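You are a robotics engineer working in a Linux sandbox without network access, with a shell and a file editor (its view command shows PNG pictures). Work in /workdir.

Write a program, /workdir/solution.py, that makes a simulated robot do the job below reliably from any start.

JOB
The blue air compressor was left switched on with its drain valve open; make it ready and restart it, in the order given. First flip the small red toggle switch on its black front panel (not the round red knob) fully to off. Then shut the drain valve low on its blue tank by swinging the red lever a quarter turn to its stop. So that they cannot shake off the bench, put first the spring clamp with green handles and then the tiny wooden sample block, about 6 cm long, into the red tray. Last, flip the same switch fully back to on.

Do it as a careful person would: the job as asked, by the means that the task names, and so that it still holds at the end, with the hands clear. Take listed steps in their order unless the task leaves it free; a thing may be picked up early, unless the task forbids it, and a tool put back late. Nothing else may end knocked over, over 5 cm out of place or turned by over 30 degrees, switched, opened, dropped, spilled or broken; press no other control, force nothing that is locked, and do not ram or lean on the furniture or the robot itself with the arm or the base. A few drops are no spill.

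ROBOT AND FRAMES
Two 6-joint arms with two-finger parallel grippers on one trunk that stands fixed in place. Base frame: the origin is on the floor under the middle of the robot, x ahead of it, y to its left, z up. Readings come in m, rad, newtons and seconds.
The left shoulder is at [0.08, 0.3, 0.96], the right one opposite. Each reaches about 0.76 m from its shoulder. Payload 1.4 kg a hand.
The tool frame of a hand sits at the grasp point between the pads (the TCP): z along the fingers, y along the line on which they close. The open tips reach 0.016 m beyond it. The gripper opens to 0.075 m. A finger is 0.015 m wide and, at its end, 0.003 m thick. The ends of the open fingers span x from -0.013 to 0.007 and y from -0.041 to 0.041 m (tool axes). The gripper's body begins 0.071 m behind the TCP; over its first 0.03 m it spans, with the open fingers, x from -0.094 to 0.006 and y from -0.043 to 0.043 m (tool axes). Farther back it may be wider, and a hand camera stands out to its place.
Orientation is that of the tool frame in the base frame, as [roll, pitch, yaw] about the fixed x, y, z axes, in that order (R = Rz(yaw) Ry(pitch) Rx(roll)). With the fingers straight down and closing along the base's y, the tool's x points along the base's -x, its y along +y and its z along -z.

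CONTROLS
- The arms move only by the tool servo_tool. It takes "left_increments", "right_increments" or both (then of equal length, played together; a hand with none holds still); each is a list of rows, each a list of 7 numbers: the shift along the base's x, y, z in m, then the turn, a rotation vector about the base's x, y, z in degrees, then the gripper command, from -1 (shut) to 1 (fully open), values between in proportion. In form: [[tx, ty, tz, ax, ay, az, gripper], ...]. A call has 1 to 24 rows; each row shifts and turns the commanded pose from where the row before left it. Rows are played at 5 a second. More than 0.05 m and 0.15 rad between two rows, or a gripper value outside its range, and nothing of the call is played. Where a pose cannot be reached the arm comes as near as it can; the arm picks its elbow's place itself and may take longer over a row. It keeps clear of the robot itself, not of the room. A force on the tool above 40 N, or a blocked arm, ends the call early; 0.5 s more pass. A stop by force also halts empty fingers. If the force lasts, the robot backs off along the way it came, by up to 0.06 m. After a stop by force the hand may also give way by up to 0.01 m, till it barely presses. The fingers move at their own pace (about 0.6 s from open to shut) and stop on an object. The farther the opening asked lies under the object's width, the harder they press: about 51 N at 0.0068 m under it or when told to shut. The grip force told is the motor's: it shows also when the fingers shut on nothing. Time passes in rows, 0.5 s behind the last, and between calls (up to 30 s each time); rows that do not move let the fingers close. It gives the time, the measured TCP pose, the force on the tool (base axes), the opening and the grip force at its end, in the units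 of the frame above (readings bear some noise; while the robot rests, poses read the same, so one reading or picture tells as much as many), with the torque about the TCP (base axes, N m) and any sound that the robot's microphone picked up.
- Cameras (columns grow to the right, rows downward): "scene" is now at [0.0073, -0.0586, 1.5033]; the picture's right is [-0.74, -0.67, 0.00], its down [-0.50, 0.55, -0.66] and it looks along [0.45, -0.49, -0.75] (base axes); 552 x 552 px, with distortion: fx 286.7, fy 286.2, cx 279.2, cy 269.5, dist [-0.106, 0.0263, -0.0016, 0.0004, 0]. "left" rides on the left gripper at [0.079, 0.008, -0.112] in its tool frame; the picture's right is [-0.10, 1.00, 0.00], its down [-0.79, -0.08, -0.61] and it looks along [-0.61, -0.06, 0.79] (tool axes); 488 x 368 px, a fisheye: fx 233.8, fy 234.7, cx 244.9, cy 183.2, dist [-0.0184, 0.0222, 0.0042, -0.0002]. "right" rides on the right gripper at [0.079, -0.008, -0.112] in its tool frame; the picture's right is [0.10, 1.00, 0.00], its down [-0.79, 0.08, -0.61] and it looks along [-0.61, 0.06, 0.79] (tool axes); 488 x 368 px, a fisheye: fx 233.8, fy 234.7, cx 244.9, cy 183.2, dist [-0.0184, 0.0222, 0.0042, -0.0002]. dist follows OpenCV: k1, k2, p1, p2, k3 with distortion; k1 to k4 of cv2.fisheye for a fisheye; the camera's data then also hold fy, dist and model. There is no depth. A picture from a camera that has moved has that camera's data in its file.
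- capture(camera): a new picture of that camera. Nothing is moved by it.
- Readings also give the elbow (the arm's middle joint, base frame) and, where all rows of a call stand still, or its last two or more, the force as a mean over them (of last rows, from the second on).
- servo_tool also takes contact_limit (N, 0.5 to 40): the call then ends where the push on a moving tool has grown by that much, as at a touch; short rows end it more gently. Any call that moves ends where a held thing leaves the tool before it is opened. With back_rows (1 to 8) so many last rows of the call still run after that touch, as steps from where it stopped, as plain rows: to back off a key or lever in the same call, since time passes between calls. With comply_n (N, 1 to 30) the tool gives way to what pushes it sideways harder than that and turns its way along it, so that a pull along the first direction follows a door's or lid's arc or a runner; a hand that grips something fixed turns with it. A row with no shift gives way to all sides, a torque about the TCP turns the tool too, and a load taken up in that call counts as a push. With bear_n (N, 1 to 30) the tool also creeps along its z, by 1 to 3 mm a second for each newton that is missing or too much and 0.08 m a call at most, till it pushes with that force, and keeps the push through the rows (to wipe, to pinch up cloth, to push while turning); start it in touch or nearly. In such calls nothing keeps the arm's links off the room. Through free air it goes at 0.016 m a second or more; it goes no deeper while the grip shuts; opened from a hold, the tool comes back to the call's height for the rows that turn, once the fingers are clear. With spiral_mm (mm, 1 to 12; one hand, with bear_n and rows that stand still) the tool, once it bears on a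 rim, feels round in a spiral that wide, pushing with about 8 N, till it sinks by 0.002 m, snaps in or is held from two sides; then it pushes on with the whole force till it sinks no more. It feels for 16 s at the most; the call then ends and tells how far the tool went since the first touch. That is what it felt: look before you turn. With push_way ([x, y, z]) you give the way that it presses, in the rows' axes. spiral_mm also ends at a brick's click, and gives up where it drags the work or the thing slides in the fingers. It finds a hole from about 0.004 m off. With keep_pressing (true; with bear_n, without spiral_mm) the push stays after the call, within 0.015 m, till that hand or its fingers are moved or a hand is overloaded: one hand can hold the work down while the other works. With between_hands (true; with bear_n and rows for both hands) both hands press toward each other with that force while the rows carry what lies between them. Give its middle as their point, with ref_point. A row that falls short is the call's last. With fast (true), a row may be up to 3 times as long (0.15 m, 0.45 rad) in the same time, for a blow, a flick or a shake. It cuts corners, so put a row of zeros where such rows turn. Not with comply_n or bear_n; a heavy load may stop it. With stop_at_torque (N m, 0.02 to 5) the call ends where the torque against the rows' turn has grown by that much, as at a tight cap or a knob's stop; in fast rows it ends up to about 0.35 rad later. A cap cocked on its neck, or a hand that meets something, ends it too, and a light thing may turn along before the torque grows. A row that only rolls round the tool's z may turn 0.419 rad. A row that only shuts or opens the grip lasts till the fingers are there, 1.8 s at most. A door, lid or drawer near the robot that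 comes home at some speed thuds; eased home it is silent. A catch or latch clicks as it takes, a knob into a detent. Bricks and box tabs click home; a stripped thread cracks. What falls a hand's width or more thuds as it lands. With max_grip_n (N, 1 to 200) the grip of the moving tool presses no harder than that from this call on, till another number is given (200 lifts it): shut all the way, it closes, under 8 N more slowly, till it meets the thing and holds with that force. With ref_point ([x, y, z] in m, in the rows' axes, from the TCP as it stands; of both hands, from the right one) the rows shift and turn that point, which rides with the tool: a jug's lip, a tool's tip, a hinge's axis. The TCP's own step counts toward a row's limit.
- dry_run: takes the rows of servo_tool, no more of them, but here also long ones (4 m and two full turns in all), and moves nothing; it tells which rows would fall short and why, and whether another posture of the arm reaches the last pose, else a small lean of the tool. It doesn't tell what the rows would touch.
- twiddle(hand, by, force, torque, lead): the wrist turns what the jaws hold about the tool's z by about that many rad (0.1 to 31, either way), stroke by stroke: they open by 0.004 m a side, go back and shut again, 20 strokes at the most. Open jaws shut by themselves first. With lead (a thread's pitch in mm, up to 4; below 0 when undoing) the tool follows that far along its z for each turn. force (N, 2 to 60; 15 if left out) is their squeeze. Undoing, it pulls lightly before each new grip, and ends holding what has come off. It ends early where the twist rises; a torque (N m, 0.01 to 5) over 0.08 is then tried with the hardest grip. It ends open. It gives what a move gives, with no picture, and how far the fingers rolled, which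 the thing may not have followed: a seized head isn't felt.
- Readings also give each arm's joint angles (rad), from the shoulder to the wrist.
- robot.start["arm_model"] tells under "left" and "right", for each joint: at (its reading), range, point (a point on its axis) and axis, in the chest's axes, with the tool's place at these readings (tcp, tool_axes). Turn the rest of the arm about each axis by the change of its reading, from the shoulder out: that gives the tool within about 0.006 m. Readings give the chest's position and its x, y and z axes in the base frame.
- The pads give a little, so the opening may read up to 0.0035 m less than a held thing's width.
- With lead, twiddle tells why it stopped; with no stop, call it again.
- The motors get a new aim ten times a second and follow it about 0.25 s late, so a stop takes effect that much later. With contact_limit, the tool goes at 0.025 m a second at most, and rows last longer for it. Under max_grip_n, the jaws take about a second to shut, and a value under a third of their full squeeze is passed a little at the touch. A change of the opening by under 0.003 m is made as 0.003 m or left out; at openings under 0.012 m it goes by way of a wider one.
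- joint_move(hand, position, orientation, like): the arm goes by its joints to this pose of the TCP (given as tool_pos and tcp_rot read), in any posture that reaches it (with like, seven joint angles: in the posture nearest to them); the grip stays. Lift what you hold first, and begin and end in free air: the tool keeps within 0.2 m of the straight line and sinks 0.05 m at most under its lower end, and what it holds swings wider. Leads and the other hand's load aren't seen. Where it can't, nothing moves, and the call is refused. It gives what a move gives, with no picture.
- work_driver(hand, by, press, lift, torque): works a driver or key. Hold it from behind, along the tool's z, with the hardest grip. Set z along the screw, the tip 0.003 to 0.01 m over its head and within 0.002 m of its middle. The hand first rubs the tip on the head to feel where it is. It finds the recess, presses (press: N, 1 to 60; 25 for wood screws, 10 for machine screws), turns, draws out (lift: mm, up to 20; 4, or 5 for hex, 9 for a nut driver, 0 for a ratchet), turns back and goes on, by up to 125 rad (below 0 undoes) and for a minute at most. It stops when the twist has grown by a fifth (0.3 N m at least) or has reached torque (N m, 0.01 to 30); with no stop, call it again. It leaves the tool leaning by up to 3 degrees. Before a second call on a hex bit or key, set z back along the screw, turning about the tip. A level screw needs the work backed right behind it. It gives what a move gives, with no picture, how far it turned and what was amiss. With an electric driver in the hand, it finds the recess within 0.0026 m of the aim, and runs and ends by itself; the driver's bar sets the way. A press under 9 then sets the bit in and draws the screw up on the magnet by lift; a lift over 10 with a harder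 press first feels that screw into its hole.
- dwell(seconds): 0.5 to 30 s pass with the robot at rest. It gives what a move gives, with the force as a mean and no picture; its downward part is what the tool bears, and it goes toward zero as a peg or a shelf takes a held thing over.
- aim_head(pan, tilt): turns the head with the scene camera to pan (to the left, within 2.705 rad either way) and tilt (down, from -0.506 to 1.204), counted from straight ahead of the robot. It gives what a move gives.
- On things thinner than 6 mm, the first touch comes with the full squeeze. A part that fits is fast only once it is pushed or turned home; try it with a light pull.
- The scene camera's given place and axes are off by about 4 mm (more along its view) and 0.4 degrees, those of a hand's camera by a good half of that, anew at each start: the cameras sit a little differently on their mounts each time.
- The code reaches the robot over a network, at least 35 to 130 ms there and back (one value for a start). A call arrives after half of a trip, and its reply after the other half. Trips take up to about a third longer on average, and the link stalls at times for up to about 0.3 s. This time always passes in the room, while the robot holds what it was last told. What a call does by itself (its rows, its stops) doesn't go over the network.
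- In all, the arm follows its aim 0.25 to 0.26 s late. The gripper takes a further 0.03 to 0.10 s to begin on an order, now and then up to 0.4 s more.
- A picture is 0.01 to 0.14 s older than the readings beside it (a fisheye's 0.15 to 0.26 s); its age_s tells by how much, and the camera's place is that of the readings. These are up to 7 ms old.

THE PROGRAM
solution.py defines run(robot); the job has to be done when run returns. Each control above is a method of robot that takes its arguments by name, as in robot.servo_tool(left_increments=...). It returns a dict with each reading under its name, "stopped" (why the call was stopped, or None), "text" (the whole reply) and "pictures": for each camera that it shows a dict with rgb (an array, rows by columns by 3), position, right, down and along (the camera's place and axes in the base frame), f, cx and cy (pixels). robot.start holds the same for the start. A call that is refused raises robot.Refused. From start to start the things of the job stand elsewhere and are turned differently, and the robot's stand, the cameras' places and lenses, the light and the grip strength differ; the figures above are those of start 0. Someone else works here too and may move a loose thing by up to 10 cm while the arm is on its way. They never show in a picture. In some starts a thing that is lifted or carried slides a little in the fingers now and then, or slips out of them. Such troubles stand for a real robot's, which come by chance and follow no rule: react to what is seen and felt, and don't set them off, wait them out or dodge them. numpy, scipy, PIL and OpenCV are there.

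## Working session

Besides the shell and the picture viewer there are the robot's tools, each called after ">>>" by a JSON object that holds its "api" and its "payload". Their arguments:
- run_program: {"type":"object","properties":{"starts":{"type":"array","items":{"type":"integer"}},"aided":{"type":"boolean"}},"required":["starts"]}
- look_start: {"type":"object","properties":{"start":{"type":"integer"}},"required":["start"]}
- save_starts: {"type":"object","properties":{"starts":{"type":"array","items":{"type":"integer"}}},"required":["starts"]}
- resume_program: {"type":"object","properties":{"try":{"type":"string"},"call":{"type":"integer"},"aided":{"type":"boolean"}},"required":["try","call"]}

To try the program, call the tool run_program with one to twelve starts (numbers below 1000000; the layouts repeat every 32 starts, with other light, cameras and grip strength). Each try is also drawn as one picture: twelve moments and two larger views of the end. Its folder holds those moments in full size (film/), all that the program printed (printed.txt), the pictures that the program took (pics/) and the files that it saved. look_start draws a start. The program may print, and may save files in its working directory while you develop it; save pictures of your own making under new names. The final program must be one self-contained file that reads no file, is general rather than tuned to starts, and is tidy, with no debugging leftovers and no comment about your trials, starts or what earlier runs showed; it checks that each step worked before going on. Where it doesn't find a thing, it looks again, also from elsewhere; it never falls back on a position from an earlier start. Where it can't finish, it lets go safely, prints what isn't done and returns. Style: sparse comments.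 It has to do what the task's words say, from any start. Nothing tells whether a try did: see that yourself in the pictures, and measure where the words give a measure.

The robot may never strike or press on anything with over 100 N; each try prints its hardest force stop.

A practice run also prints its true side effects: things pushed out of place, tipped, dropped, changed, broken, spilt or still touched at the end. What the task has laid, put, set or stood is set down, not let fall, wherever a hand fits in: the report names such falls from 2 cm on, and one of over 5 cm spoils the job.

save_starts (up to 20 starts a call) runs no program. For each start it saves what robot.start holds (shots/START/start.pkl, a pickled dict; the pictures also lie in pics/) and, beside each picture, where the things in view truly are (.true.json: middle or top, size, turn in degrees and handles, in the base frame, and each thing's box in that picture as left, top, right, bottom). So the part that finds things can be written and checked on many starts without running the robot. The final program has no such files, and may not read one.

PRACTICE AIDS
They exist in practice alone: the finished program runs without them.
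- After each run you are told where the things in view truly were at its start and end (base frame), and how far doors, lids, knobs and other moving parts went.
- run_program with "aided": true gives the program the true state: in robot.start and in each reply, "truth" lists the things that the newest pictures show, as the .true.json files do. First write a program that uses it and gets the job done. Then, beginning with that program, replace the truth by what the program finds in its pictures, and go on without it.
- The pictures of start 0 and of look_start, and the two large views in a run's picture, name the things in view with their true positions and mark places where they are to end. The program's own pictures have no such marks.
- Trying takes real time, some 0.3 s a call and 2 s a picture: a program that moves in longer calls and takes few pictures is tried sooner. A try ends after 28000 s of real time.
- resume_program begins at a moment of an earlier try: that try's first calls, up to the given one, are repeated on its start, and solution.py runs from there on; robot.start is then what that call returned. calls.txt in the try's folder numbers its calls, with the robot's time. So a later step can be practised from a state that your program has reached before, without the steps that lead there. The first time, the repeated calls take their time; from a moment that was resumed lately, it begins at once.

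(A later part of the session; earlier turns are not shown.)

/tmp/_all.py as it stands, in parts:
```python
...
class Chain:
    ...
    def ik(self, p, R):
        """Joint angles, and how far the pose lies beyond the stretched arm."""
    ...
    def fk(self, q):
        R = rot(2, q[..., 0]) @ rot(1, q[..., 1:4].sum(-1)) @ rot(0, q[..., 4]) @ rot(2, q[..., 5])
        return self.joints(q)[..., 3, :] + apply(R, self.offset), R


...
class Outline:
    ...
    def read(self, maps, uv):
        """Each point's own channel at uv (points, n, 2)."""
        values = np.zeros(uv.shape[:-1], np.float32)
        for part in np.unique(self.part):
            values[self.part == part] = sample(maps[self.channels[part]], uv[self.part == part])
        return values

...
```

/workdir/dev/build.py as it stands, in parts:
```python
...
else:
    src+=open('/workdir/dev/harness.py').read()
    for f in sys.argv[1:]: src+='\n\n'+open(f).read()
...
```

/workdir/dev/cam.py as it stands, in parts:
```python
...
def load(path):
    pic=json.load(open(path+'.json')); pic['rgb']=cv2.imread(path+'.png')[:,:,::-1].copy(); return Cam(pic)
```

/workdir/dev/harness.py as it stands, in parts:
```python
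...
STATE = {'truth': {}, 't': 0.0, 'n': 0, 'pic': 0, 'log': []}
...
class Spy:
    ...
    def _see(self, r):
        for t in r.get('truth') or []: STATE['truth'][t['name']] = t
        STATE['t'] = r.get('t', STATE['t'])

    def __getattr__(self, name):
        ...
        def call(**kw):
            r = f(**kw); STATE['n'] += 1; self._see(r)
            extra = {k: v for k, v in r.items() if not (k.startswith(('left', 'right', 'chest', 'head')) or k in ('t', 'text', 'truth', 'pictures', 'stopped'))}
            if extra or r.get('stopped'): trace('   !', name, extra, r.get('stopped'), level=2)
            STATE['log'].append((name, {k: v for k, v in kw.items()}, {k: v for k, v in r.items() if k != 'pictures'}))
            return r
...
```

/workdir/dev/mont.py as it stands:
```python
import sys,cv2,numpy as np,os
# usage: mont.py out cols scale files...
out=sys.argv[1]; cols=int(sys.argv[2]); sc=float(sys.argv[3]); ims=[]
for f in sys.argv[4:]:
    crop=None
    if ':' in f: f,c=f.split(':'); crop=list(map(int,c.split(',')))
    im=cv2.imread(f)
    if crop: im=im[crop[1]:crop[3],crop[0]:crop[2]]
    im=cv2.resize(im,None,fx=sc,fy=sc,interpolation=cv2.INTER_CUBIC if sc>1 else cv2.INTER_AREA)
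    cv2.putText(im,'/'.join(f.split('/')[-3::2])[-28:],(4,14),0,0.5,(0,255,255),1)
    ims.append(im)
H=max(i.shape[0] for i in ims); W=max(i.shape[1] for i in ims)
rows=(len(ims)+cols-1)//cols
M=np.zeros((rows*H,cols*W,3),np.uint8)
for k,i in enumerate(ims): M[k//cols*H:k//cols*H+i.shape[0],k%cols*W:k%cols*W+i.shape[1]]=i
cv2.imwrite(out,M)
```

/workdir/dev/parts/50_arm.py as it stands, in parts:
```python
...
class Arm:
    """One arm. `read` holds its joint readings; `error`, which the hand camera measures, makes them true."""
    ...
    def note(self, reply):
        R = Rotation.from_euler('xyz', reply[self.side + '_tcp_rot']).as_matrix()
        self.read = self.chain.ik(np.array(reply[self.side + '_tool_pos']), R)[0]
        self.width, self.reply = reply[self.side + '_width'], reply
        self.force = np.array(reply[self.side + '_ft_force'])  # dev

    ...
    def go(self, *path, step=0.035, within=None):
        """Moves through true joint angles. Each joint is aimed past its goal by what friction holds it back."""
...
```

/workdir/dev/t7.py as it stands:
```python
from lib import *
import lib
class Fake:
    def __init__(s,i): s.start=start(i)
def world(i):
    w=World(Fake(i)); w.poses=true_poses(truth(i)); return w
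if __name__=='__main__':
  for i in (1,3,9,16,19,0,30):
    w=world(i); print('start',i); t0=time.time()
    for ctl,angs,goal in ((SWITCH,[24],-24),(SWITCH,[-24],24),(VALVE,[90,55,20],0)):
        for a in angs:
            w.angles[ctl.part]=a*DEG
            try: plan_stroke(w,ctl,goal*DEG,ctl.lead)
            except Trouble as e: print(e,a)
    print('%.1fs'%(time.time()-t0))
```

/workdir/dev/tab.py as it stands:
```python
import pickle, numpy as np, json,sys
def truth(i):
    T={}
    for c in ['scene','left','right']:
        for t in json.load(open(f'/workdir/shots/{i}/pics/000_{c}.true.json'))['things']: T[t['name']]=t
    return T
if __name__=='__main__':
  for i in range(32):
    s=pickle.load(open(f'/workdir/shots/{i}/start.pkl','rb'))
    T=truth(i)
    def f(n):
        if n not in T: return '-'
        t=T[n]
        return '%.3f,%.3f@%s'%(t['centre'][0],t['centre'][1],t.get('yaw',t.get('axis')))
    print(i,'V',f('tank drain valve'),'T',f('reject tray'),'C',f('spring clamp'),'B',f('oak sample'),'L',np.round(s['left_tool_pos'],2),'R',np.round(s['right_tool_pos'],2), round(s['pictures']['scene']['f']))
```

```bash
cd /workdir; ls runs | tail -4; grep -v ' go \|capture\|travel' runs/011_start9/trace.txt | cut -c1-190 | head -70; grep -n "STOPPED" runs/011_start9/trace.txt | cut -c1-200 | head; ls runs/011_start9/fit_* | head -30 | xargs -n1 basename | tr '\n' ' '
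```

```text
008_start4
008_start7
008_start9
011_start9
[ 10  18.4] spot tray [1. 0. 0. 0.] off 5 -0 -1
[ 10  18.4] spot timber [0.67 0.67 0.   0.  ] off 4 2 0
[ 10  18.4] spot clamp [0.73 0.73 0.   0.  ] off 5 0 -0
[ 10  18.4] spot block [0.71 0.   0.   0.  ] off 1 -4 -1
[ 10  18.4] stroke switch right from 24: cost 1.29 ypr [  0.   2. -90.] sw 0 lead 22 turn 11 open 0.037 gaps [ 4. 29. 89.]
[ 13  31.5] panel right [ -9.  17. -13. -20. -23. -17.] dp [ 5. -0. -1.] angles [26.9 88.5] true 23.9 90.0 [1.  1.  0.8 1.  0.  0.  0.4] [1. 1.]
[ 17  34.4] panel right [ -4.  23. -17. -28. -25. -19.] dp [ 5.  3. -1.] angles [26.1 87.3] true 23.9 90.0 [1.  1.  0.8 1.  0.  0.  0.4] [1. 1.]
[ 23  40.4] pinched 0.0067 force [-6.2 -2.  -0.1]
[ 24  41.4]   twist -0.010 width 0.007 lag [ -2.  13.  15. -18.  -8.  -5.] [1.7 1.8 2.8]
[ 25  42.4]   twist -0.010 width 0.0067 lag [ -4.  15.  13. -16. -19.  -2.] [-4.7 -1.8  1.6]
[ 27  44.1]    ! servo_tool {'heard': 'click'} None
[ 29  46.1] pressed [-0. 25. 24. 62.  0. 13.] [-6.3 -3.8  4. ]
[ 34  50.5] panel right [ -5.  26. -17. -31. -13. -16.] dp [ 6.  1. -2.] angles [-28.7  88.6] true -24.0 90.0 [1.  1.  1.  1.  0.  0.  0.5] [0.8 1. ]
[ 34  50.5] stroke valve right from 89: cost 5.57 ypr [   0.   12. -100.] sw 1 lead 78 turn 46 open 0.071 gaps [ 5.  8. 19.]
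[ 37  55.1] panel right [ -7.  27. -19. -32. -12. -27.] dp [ 6. -0. -2.] angles [-28.3  88.4] true -24.0 90.0 [1.  1.  0.9 0.9 1.  0.  0.6] [1. 1.]
[ 42  59.0] panel right [ -8.  26. -23. -24. -23. -28.] dp [ 6.  1. -3.] angles [-24.8  88.8] true -24.0 90.0 [0.9 1.  0.9 1.  0.8 0.  0.4] [1. 1.]
[ 51  67.9] pinched 0.0525 force [ 3.7  1.9 -0.4]
[ 52  68.9]   twist 0.068 width 0.0525 lag [ -4. -11.  -3.   3.  -7.  64.] [-14.5  -7.5   0.2]
[ 53  70.0]   twist 0.064 width 0.0525 lag [ -5. -13.  11. -15.  -8.  57.] [ 7.4  5.2 -0.4]
[ 54  71.0]   twist 0.071 width 0.0525 lag [ -5.  -4. -12.   6.   1.  68.] [9.6 5.8 0.1]
[ 55  71.9]   twist 0.060 width 0.0525 lag [ -6. -12.   3.  -5.  -8.  53.] [-2.4 -0.7 -0.4]
[ 56  72.9]   twist 0.072 width 0.0525 lag [ -5. -15.   5.   0.  -4.  69.] [-2.4  0.2 -0.7]
[ 57  73.9]   twist 0.071 width 0.0525 lag [ -7. -21.  20.  -6. -11.  67.] [ 0.9  0.6 -0.5]
[ 58  75.0]   twist 0.068 width 0.0525 lag [ -8. -23.  25.  -6. -12.  66.] [8.8 5.5 0.6]
[ 59  76.0]   twist 0.068 width 0.0525 lag [ -9. -26.  33.  -7. -16.  67.] [7.2 5.2 0. ]
[ 65  82.4] panel right [ -8.  24. -17. -31. -17. -30.] dp [ 6.  0. -2.] angles [-25.   49.2] true -24.0 50.0 [1.  1.  0.9 0.9 0.9 0.  0.6] [1. 1.]
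[ 65  82.4] stroke valve right from 49: cost 4.14 ypr [ -0.  12. -88.] sw 1 lead 51 turn 29 open 0.071 gaps [ 5.  7. 19.]
[ 68  85.6] panel right [ -3.  25. -15. -37. -21. -29.] dp [ 5.  4. -2.] angles [-28.2  48.7] true -24.0 50.0 [1.  1.  0.8 0.8 0.5 0.  0.6] [1. 1.]
[ 73  89.5] panel right [ -2.  22. -17. -27. -29. -24.] dp [ 5.  5. -2.] angles [-29.7  48.9] true -24.0 50.0 [0.9 1.  0.  0.7 0.7 0.  0.5] [1. 1.]
[ 81  97.3]    ! servo_tool {'stops so far': '1, the hardest at 40 N', 'stopped in row 2 (right hand)': 'the force on the tool passed its limit at 40 N (the readings are from after the stop)
[ 81  97.3] STOPPED stopped in row 2 (right hand): the force on the tool passed its limit at 40 N (the readings are from after the stop); the commanded pose is now the measured one
[ 82  98.5]    ! servo_tool {'stops so far': '1, the hardest at 40 N'} None
[ 82  98.5] pinched 0.0241 force [-1.4 -0.8  0.2]
[ 83  99.5]    ! servo_tool {'stops so far': '1, the hardest at 40 N'} None
[ 83  99.5]   twist 0.065 width 0.0241 lag [ -1.  -6. -11.  12.  -5.  64.] [-2.9 -1.2 -0.8]
[ 84 100.4]    ! servo_tool {'stops so far': '1, the hardest at 40 N'} None
[ 84 100.4]   twist 0.069 width 0.0237 lag [ -1. -11.   1.  -3.  -7.  64.] [ 5.1  3.6 -0.6]
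[ 85 101.4]    ! servo_tool {'stops so far': '1, the hardest at 40 N'} None
[ 85 101.4]   twist 0.072 width 0.0189 lag [ -1. -18.  -7.   0. -14.  60.] [12.9  7.3  0.6]
[ 86 102.4]    ! servo_tool {'stops so far': '1, the hardest at 40 N'} None
[ 86 102.4]   twist 0.077 width 0.0181 lag [ -3. -21. -15.  17. -15.  67.] [6.5 4.7 0.4]
[ 87 103.4]    ! servo_tool {'stops so far': '1, the hardest at 40 N'} None
[ 87 103.4]   twist 0.126 width 0.0181 lag [ -7. -18. -36.  46. -13. 125.] [-6.5 -4.4 -0.7]
[ 88 104.4]    ! servo_tool {'stops so far': '1, the hardest at 40 N'} None
[ 89 105.4]    ! servo_tool {'stops so far': '1, the hardest at 40 N'} None
[ 90 106.6]    ! servo_tool {'stops so far': '1, the hardest at 40 N'} None
[ 91 107.3]    ! joint_move {'stops so far': '1, the hardest at 40 N'} None
[ 92 108.8]    ! servo_tool {'stops so far': '1, the hardest at 40 N'} None
[ 93 109.8]    ! dwell {'stops so far': '1, the hardest at 40 N'} None
[ 94 109.8] panel right [ -7.  17. -12. -20. -18. -29.] dp [ 5.  0. -1.] angles [-26.5   0.6] true -24.0 -0.0 [1.  1.  1.  0.8 0.9 0.  0.6] [1. 1.]
[ 95 113.8]    ! servo_tool {'stops so far': '1, the hardest at 40 N'} None
[ 96 117.4]    ! servo_tool {'stops so far': '1, the hardest at 40 N'} None
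[ 97 118.5]    ! aim_head {'stops so far': '1, the hardest at 40 N'} None
[ 98 119.5]    ! dwell {'stops so far': '1, the hardest at 40 N'} None
[ 99 119.5] spot tray [1. 0. 0. 0.] off 5 -0 -1
[ 99 119.5] spot clamp [0.74 0.74 0.   0.  ] off 5 0 -0
[ 99 119.5] carry clamp right cost 1.89 pick 0.38 lay 1.51 (best 1.46) lean -24 width 0.041  
[100 131.4]    ! servo_tool {'stops so far': '1, the hardest at 40 N'} None
[101 132.5]    ! dwell {'stops so far': '1, the hardest at 40 N'} None
[102 132.5] look clamp right 0.62  [ -7.   8. -19.  -6. -13. -17.] dp [5. 1. 3.] change [1. 0. 1.] off 5 0 1
[103 134.3]    ! servo_tool {'stops so far': '1, the hardest at 40 N'} None
[104 135.4]    ! dwell {'stops so far': '1, the hardest at 40 N'} None
[105 135.4] look clamp right 0.59  [ -5.   7. -19.  -2. -19. -17.] dp [4. 2. 3.] change [ 0. -0. -0.] off 6 0 1
[106 136.9]    ! servo_tool {'stops so far': '1, the hardest at 40 N'} None
[107 138.0]    ! servo_tool {'stops so far': '1, the hardest at 40 N'} None
[108 139.5]    ! servo_tool {'stops so far': '1, the hardest at 40 N'} None
[108 139.5] gripped clamp 0.0418 [-1.  0.  1.] [-1.4 -0.8  2. ]
[109 141.5]    ! servo_tool {'stops so far': '1, the hardest at 40 N'} None
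[109 141.5] lifted clamp 0.0418
[109 141.5] berth [-0.011  0.     2.88 ] 2.49
84:[ 81  97.3] STOPPED stopped in row 2 (right hand): the force on the tool passed its limit at 40 N (the readings are from after the stop); the commanded pose is now the measured one
fit_010_block.jpg fit_010_clamp.jpg fit_010_timber.jpg fit_010_tray.jpg fit_013_panel.jpg fit_017_panel.jpg fit_034_panel.jpg fit_037_panel.jpg fit_042_panel.jpg fit_065_panel.jpg fit_068_panel.jpg fit_073_panel.jpg fit_094_panel.jpg fit_099_clamp.jpg fit_099_tray.jpg fit_1007_miss.jpg fit_1016_clamp.jpg fit_1016_tray.jpg fit_1023_clamp.jpg fit_1029_clamp.jpg fit_102_clamp.jpg fit_1042_miss.jpg fit_1050_clamp.jpg fit_1050_tray.jpg fit_1055_clamp.jpg fit_105_clamp.jpg fit_1062_clamp.jpg fit_1077_miss.jpg fit_1085_clamp.jpg fit_1085_tray.jpg 
```

```bash
cd /workdir && python - <<'E'
s=open('dev/harness.py').read()
s=s.replace("            r = f(**kw); STATE['n'] += 1; self._see(r)\n","            if STATE['n'] > 420: raise SystemExit('dev call limit')\n            r = f(**kw); STATE['n'] += 1; self._see(r)\n")
s=s.replace("k in ('t', 'text', 'truth', 'pictures', 'stopped'))","k in ('t', 'text', 'truth', 'pictures', 'stopped', 'stops so far'))")
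open('dev/harness.py','w').write(s)
E
R=runs/011_start9; grep -v 'stops so far\|capture' $R/trace.txt | awk -F'[][ ]+' '$2>=108 && $2<=128' | cut -c1-170; grep -v 'stops so far\|capture' $R/trace.txt | awk -F'[][ ]+' '$2>=73 && $2<=81' | cut -c1-170; ls $R | grep miss | sort -t_ -k2 -n | head -3; python dev/mont.py /tmp/m.png 2 1.6 $R/fit_102_clamp.jpg $R/fit_105_clamp.jpg $(ls $R/fit_*miss* | sort -t_ -k3 -n | head -1) $R/fit_073_panel.jpg
```

```text
[108 139.5] gripped clamp 0.0418 [-1.  0.  1.] [-1.4 -0.8  2. ]
[109 141.5]   go r 0 [-2.2 -3.6 -7.7] 1.8 deg lag [  5. -26.   6. -15.   7.   2.] [9.2 7.4 3.5]
[109 141.5] lifted clamp 0.0418
[109 141.5] berth [-0.011  0.     2.88 ] 2.49
[109 141.5]  travel right 3 cost 0.08 margin 0.024
[110 146.1]   go r 0 [ -4.3  -3.5 -15.3] 3.0 deg lag [ -2.   3.  -1.  -1. -16.  -5.] [5.  0.2 2.5]
[111 146.9]   go r 1 [-1.6  1.2 -9.9] 1.5 deg lag [  2. -25. -17.  -8. -11.  -6.] [10.4  0.9  2. ]
[112 147.7]   go r 2 [ 1.5 -1.9  3.4] 0.6 deg lag [ -1. -26.  -3. -14.   5.  -2.] [ 3.7 -0.2 -2.5]
[113 148.5]   go r 3 [-0.4 -0.2  2.4] 0.5 deg lag [  2. -15.  -0.  -7.  -8.  -1.] [ 9.4 -0.6  2.9]
[115 149.6] look tray NOT SEEN 0.30
[115 149.6]  travel right 3 cost 0.08 margin 0.027
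[116 152.7]   go r 0 [-2.5  1.5 -8.3] 1.2 deg lag [-0.  8. -8. -7.  1.  3.] [5.2 3.7 2.1]
[117 154.7]   go r 0 [0.5 1.1 1.1] 0.1 deg lag [ -1.  -1.  15. -22.   2.   3.] [-6.  -4.7 -0.9]
[119 157.9]   go r 0 [ 2.1 -0.  -2.5] 0.4 deg lag [ -0. -10.  -0.  -4.  -0.  -0.] [-1.  -0.9 -1. ]
[119 157.9]  travel right 3 cost 0.15 margin 0.040
[120 162.8]   go r 0 [ 0.5  1.9 -0. ] 0.2 deg lag [-10.  -7.   8.  -7.  -1.   3.] [3.4 0.4 4.3]
[123 164.9] spot tray [1. 0. 0. 0.] off 5 -0 -1
[123 164.9] spot clamp [0.68 0.   0.   0.  ] off 5 0 -1
[123 164.9] carry clamp right cost 2.31 pick 0.38 lay 1.93 (best 1.40) lean -24 width 0.041  
[123 164.9]  travel right 3 cost 0.15 margin 0.039
[124 176.3]   go r 0 [-3.9  1.8  3.3] 0.3 deg lag [ 2. 13. -2. -5. -6. -5.] [-1.9 -0.5 -1. ]
[125 177.1]   go r 1 [-1.5  0.3 -3.5] 0.7 deg lag [ -5.   5.  12. -14.  -4.  -3.] [-6.5 -4.7 -2.2]
[127 178.1] look clamp right 0.53  [ -4.   6. -20.  -1. -16. -11.] dp [3. 2. 4.] change [ 0. -0.  1.] off 5 -0 -0
[127 178.1]  travel right 2 cost 0.23 margin 0.004
[128 180.2]   go r 0 [ 0.3 -1.9  1.9] 0.3 deg lag [-2. 21. -2. -7. -5. -0.] [-1.7  0.1  0.9]
[ 73  89.5] panel right [ -2.  22. -17. -27. -29. -24.] dp [ 5.  5. -2.] angles [-29.7  48.9] true -24.0 50.0 [0.9 1.  0.  0.7 0.7 0.  0.5] [1. 1.]
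[ 74  90.5]   go r 0 [-1.  -2.6 -1.9] 0.8 deg lag [ -4. -23.  13. -18.   3.  -5.] [-2.  -0.7 -0.6]
[ 75  91.2]   go r 1 [0.7 2.2 2.8] 1.1 deg lag [  2.  19. -10.   1.  -5.  -6.] [-8.1 -5.7  2.5]
[ 76  92.0]   go r 2 [-0.2 -1.7 -2.3] 0.4 deg lag [ -1. -19.   4.   6.  -5.  -6.] [ 6.7  4.3 -4.4]
[ 77  92.8]   go r 3 [-0.2 -0.3 -1.4] 0.5 deg lag [  3. -20.  -8.  -2.  -5.  -4.] [-6.3 -3.8 -2.3]
[ 78  94.2]   go r 0 [-9.2  5.8 16.1] 2.2 deg lag [-27.  46.  -5. -24. -65.   4.] [-24.5  -7.4   5.5]
[ 79  95.4]   go r 1 [-8.2  5.  14.9] 2.2 deg lag [ -49.   69.   12.  -46. -121.   12.] [-17.7   0.2   8.8]
[ 80  96.3]   go r 2 [-7.6  4.5 13.6] 2.3 deg lag [ -70.   90.    7.  -50. -177.   23.] [-27.2  -1.1  11.9]
[ 81  97.3] STOPPED stopped in row 2 (right hand): the force on the tool passed its limit at 40 N (the readings are from after the stop); the commanded pose is now the me
fit_115_miss.jpg
fit_140_miss.jpg
fit_171_miss.jpg
```

View /tmp/m.png

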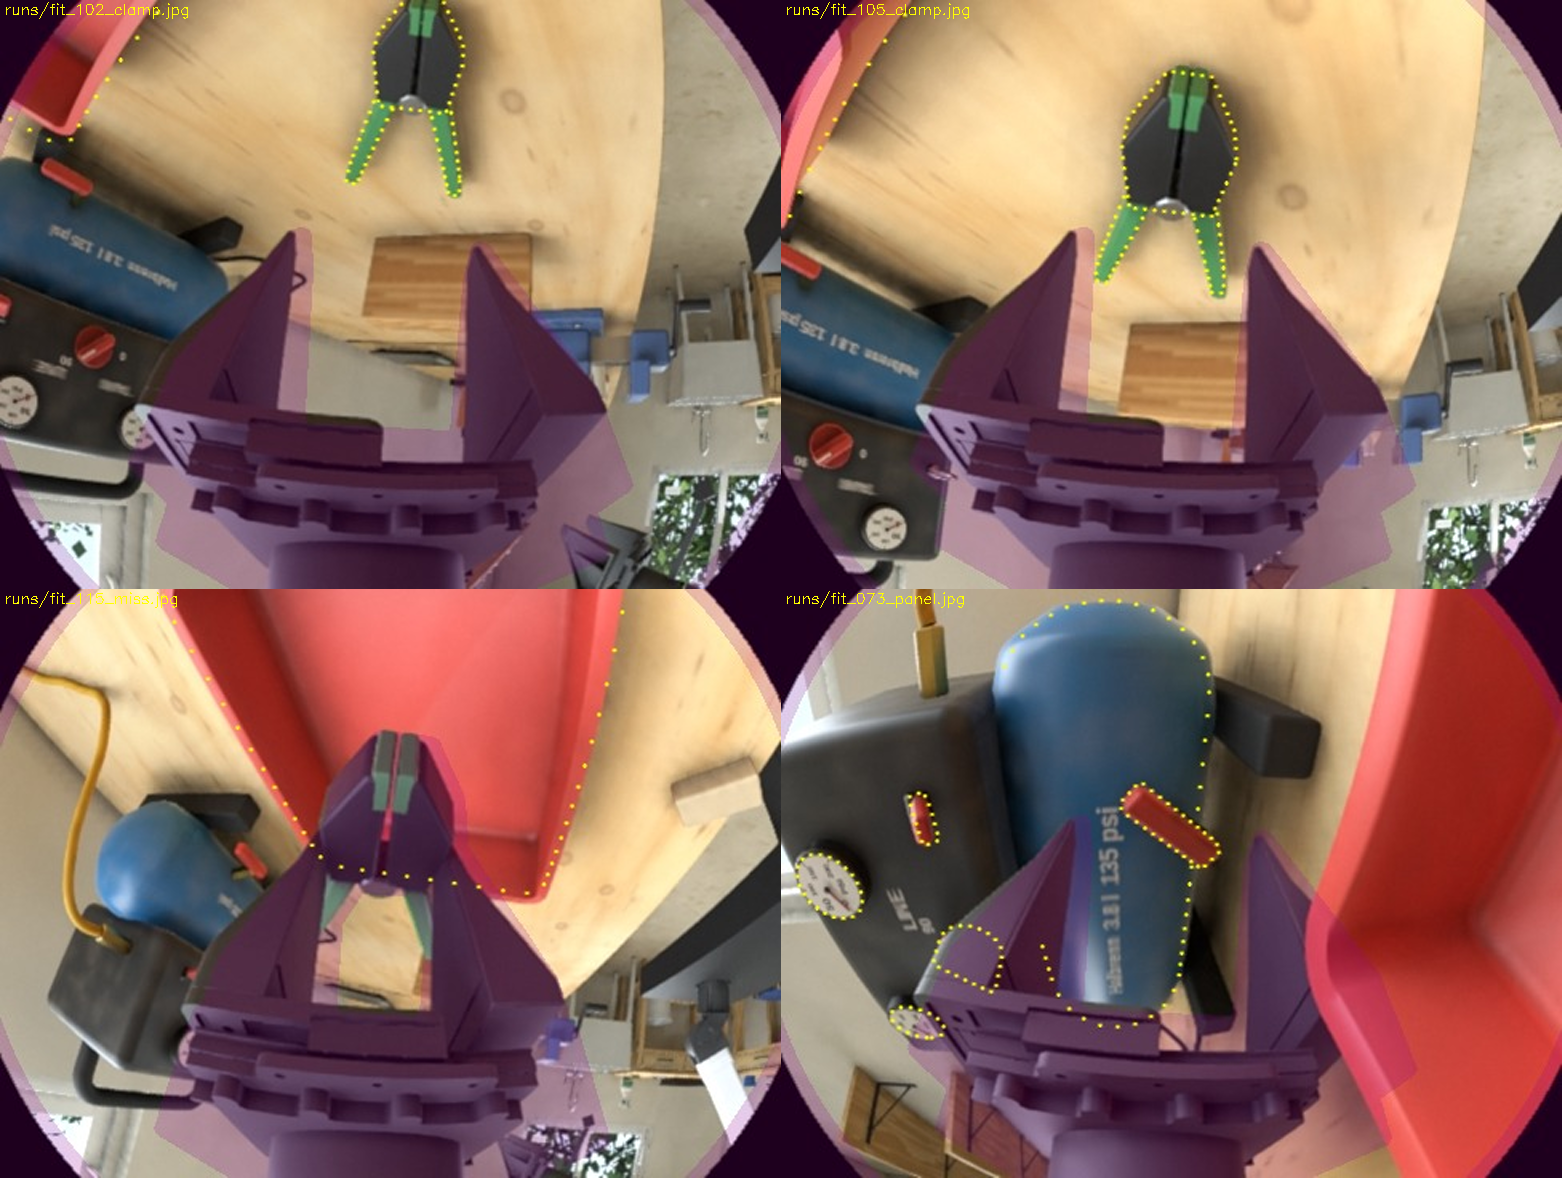

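```bash
cd /workdir
cat > dev/t11.py <<'E'
from lib import *
from t7 import Fake
import re
def series(run,i):
    log=pickle.load(open(f'/workdir/runs/{run}/log.pkl','rb')); f=Fake(i); out=[]
    for side in ('left','right'):
        a=Arm(f,side); p,R=a.chain.fk(a.read); ok=True
        for n,(name,kw,r) in enumerate(log):
            if side+'_tool_pos' not in r: continue
            prev=a.read; pa=a.chain.ik(p,R)[0]; a.note(r)
            if name=='joint_move' and kw['hand']==side:
                p=np.array(kw['position']); R=Rotation.from_euler('xyz',kw['orientation']).as_matrix(); ok=True; continue
            rows=kw.get(side+'_increments')
            if not rows: continue
            for row in rows: p=p+row[:3]; R=Rotation.from_rotvec(row[3:6],degrees=True).as_matrix()@R
            if r['stopped']: ok=False
            aim=a.chain.ik(p,R)[0]
            if ok: out.append((n+1,len(rows),a.read-prev,aim-a.read,aim-pa,a.read.copy(),side))
    return out
if __name__=='__main__':
  for run,i in (('011_start9',9),('007_start4',4),('007_start9',9),('006_start1',1),('006_start6',6)):
    try: S=series(run,i)
    except Exception as e: print(run,e); continue
    print(run,len(S))
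    for lo,hi,lab in ((0.004,0.04,'small'),(0.04,0.3,'mid')):
      print('  ',lab,end=' ')
      for j in range(6):
        for sg in (1,-1):
            L=[s[3][j] for s in S if lo<sg*s[2][j]<hi and s[1]<=5 and np.abs(s[3]).max()<0.045]
            print('%s'%(np.round(np.percentile(L,[20,50,80])*1000).astype(int).tolist() if len(L)>2 else '-'),end='')
        print(' | ',end='')
      print()
  S=series('011_start9',9)
  for s in S:
    if 72<s[0]<80: print(s[0],s[1],'moved',np.round(s[2]*1000),'daim',np.round(s[4]*1000),'lag',np.round(s[3]*1000))
E
cd dev && python t11.py; grep 'look clamp' ../runs/011_start9/trace.txt | sed 's/.*change//' | awk '{printf "%s | ", $0}' | cut -c1-1500
```

```text
011_start9 1088
   small [-1, 1, 2][-8, -5, -3] | [5, 10, 16][-27, -19, -12] | [5, 17, 29][-11, 4, 20] | [-16, -5, 4][-24, -16, -7] | [-4, 0, 3][-17, -10, -5] | [-1, 1, 3][-7, -4, -1] | 
   mid -- | [1, 8, 15][-24, -17, -11] | [10, 22, 35][4, 20, 31] | [-25, -18, -12][-31, -22, -13] | -- | -- | 
007_start4 80
   small [2, 3, 6][-5, -4, -4] | [10, 14, 17][-21, -16, -12] | [-8, 6, 8][-13, -10, -8] | [-4, 4, 9][-10, -3, 10] | [1, 3, 9][-10, -7, -3] | [2, 4, 5][-8, -3, 0] | 
   mid -- | [14, 17, 20][-18, -16, -12] | -[-19, -13, -10] | [6, 11, 19][-13, -6, 18] | -- | [-11, -9, 6][8, 11, 11] | 
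007_start9 14
   small -[-5, -5, -4] | -- | -- | -- | -[-11, -2, 1] | -- | 
   mid -- | [11, 11, 13][-13, -4, -3] | -- | -[-29, -28, -21] | -- | -[-2, -1, 2] | 
006_start1 20
   small -- | -- | -- | -[-9, -7, -5] | -- | -- | 
   mid -- | -- | -[-16, -11, -7] | -- | -- | -- | 
006_start6 22
   small -- | -- | -- | [1, 1, 4][-4, -1, 4] | [2, 4, 6][-1, 1, 1] | -[-5, -4, -2] | 
   mid -- | -- | -- | -- | -- | -- | 
74 1 moved [ -2. -10.  26.  -9.  13.  -3.] daim [ -1.  -7.  20. -17.  27.  -4.] lag [ -4. -23.  13. -18.   3.  -5.]
75 1 moved [  4.   6.  -9. -27.  -6.  -0.] daim [ 10.  49. -32.  -9. -14.  -1.] lag [  2.  19. -10.   1.  -5.  -6.]
76 1 moved [-4. -4.  9. 19. -0. -1.] daim [ -7. -42.  23.  24.  -1.  -1.] lag [ -1. -19.   4.   6.  -5.  -6.]
77 1 moved [ 2.  1. -6.  8. -1. -2.] daim [  6.   0. -19.  -0.  -1.   0.] lag [  3. -20.  -8.  -2.  -5.  -4.]
78 4 moved [   3.  137. -305.  158.   39.  -11.] daim [ -28.  203. -302.  136.  -21.   -3.] lag [-27.  46.  -5. -24. -65.   4.]
79 3 moved [-2.  3.  1. -8. -3. -1.] daim [-24.  26.  18. -30. -60.   8.] lag [ -49.   69.   12.  -46. -121.   12.]
 [1. 0. 1.] off 5 0 1 |  [ 0. -0. -0.] off 6 0 1 |  [ 0. -0.  1.] off 5 -0 -0 |  [ 0. -0. -0.] off 5 -0 -0 |  [-0. -0.  1.] off 4 -0 -0 |  [ 0. -0. -0.] off 4 -0 -0 |  [-0. -0.  0.] off 5 1 0 |  [ 0. -0. -0.] off 5 1 0 |  [-0. -0.  0.] off 4 1 0 |  [ 0. -1. -0.] off 4 0 -0 |  [-0.  0.  0.] off 4 1 -0 |  [ 0. -0. -0.] off 5 1 -0 |  [-0. -0.  0.] off 5 0 0 |  [ 0. -0. -0.] off 5 0 0 |  [-0.  0.  0.] off 4 1 0 |  [ 0. -0. -0.] off 4 0 -0 |  [-0.  0.  0.] off 4 0 0 |  [ 0. -0. -0.] off 4 0 -0 |  [-0.  0.  0.] off 4 1 -0 |  [ 0. -0. -0.] off 4 0 -0 |  [-0. -0.  0.] off 4 1 0 |  [ 0. -0. -0.] off 4 0 -0 |  [-0.  0.  0.] off 5 1 -0 |  [ 0. -0. -0.] off 5 1 -1 |  [ 0. -0.  0.] off 5 0 -0 |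  [ 0. -0. -0.] off 5 0 -0 |  [-0.  0.  0.] off 4 -0 -0 |  [0. 0. 0.] off 4 -0 -0 |  [ 0. -0.  0.] off 5 0 0 |  [ 0. -0. -0.] off 5 0 0 |  [-0. -0.  0.] off 6 1 -0 |  [-0. -0. -0.] off 6 1 -0 |  [-0. -0.  0.] off 4 0 -0 |  [-0. -0.  0.] off 4 0 -0 |  [0. 0. 0.] off 5 0 -0 |  [ 0. -0. -0.] off 5 0 -0 |  [0. 0. 0.] off 6 0 -0 |  [-0. -0. -0.] off 5 -0 -0 |  [0. 0. 0.] off 5 1 -1 |  [ 0. -0. -0.] off 5 0 -1 |  [0. 0. 0.] off 5 0 -0 |  [-0. -0. -0.] off 5 0 -0 |  [-0.  0.  0.] off 5 1 -0 |  [-0. -0. -0.] off 5 1 -0 |  [0. 0. 0.] off 5 1 -0 |  [-0. -0. -0.] off 4 0 -0 |  [0. 0. 0.] off 5 1 -1 |  [ 0.  0. -0.] off 6 1 -1 |  [-0.  0.  0.] off 5 1 -0 |  [ 1.  0. -0.] off 6 1 -0 |  [0. 0. 0.] off 5 -0 -0 |  [ 1.  0. -0.] off 6 -0 -0 |  [0. 1. 0.] off 6 1 -1 |  [ 0. -1. -0.] off 6 0 -1 |  [0. 0. 0.] off 6 0 -
```

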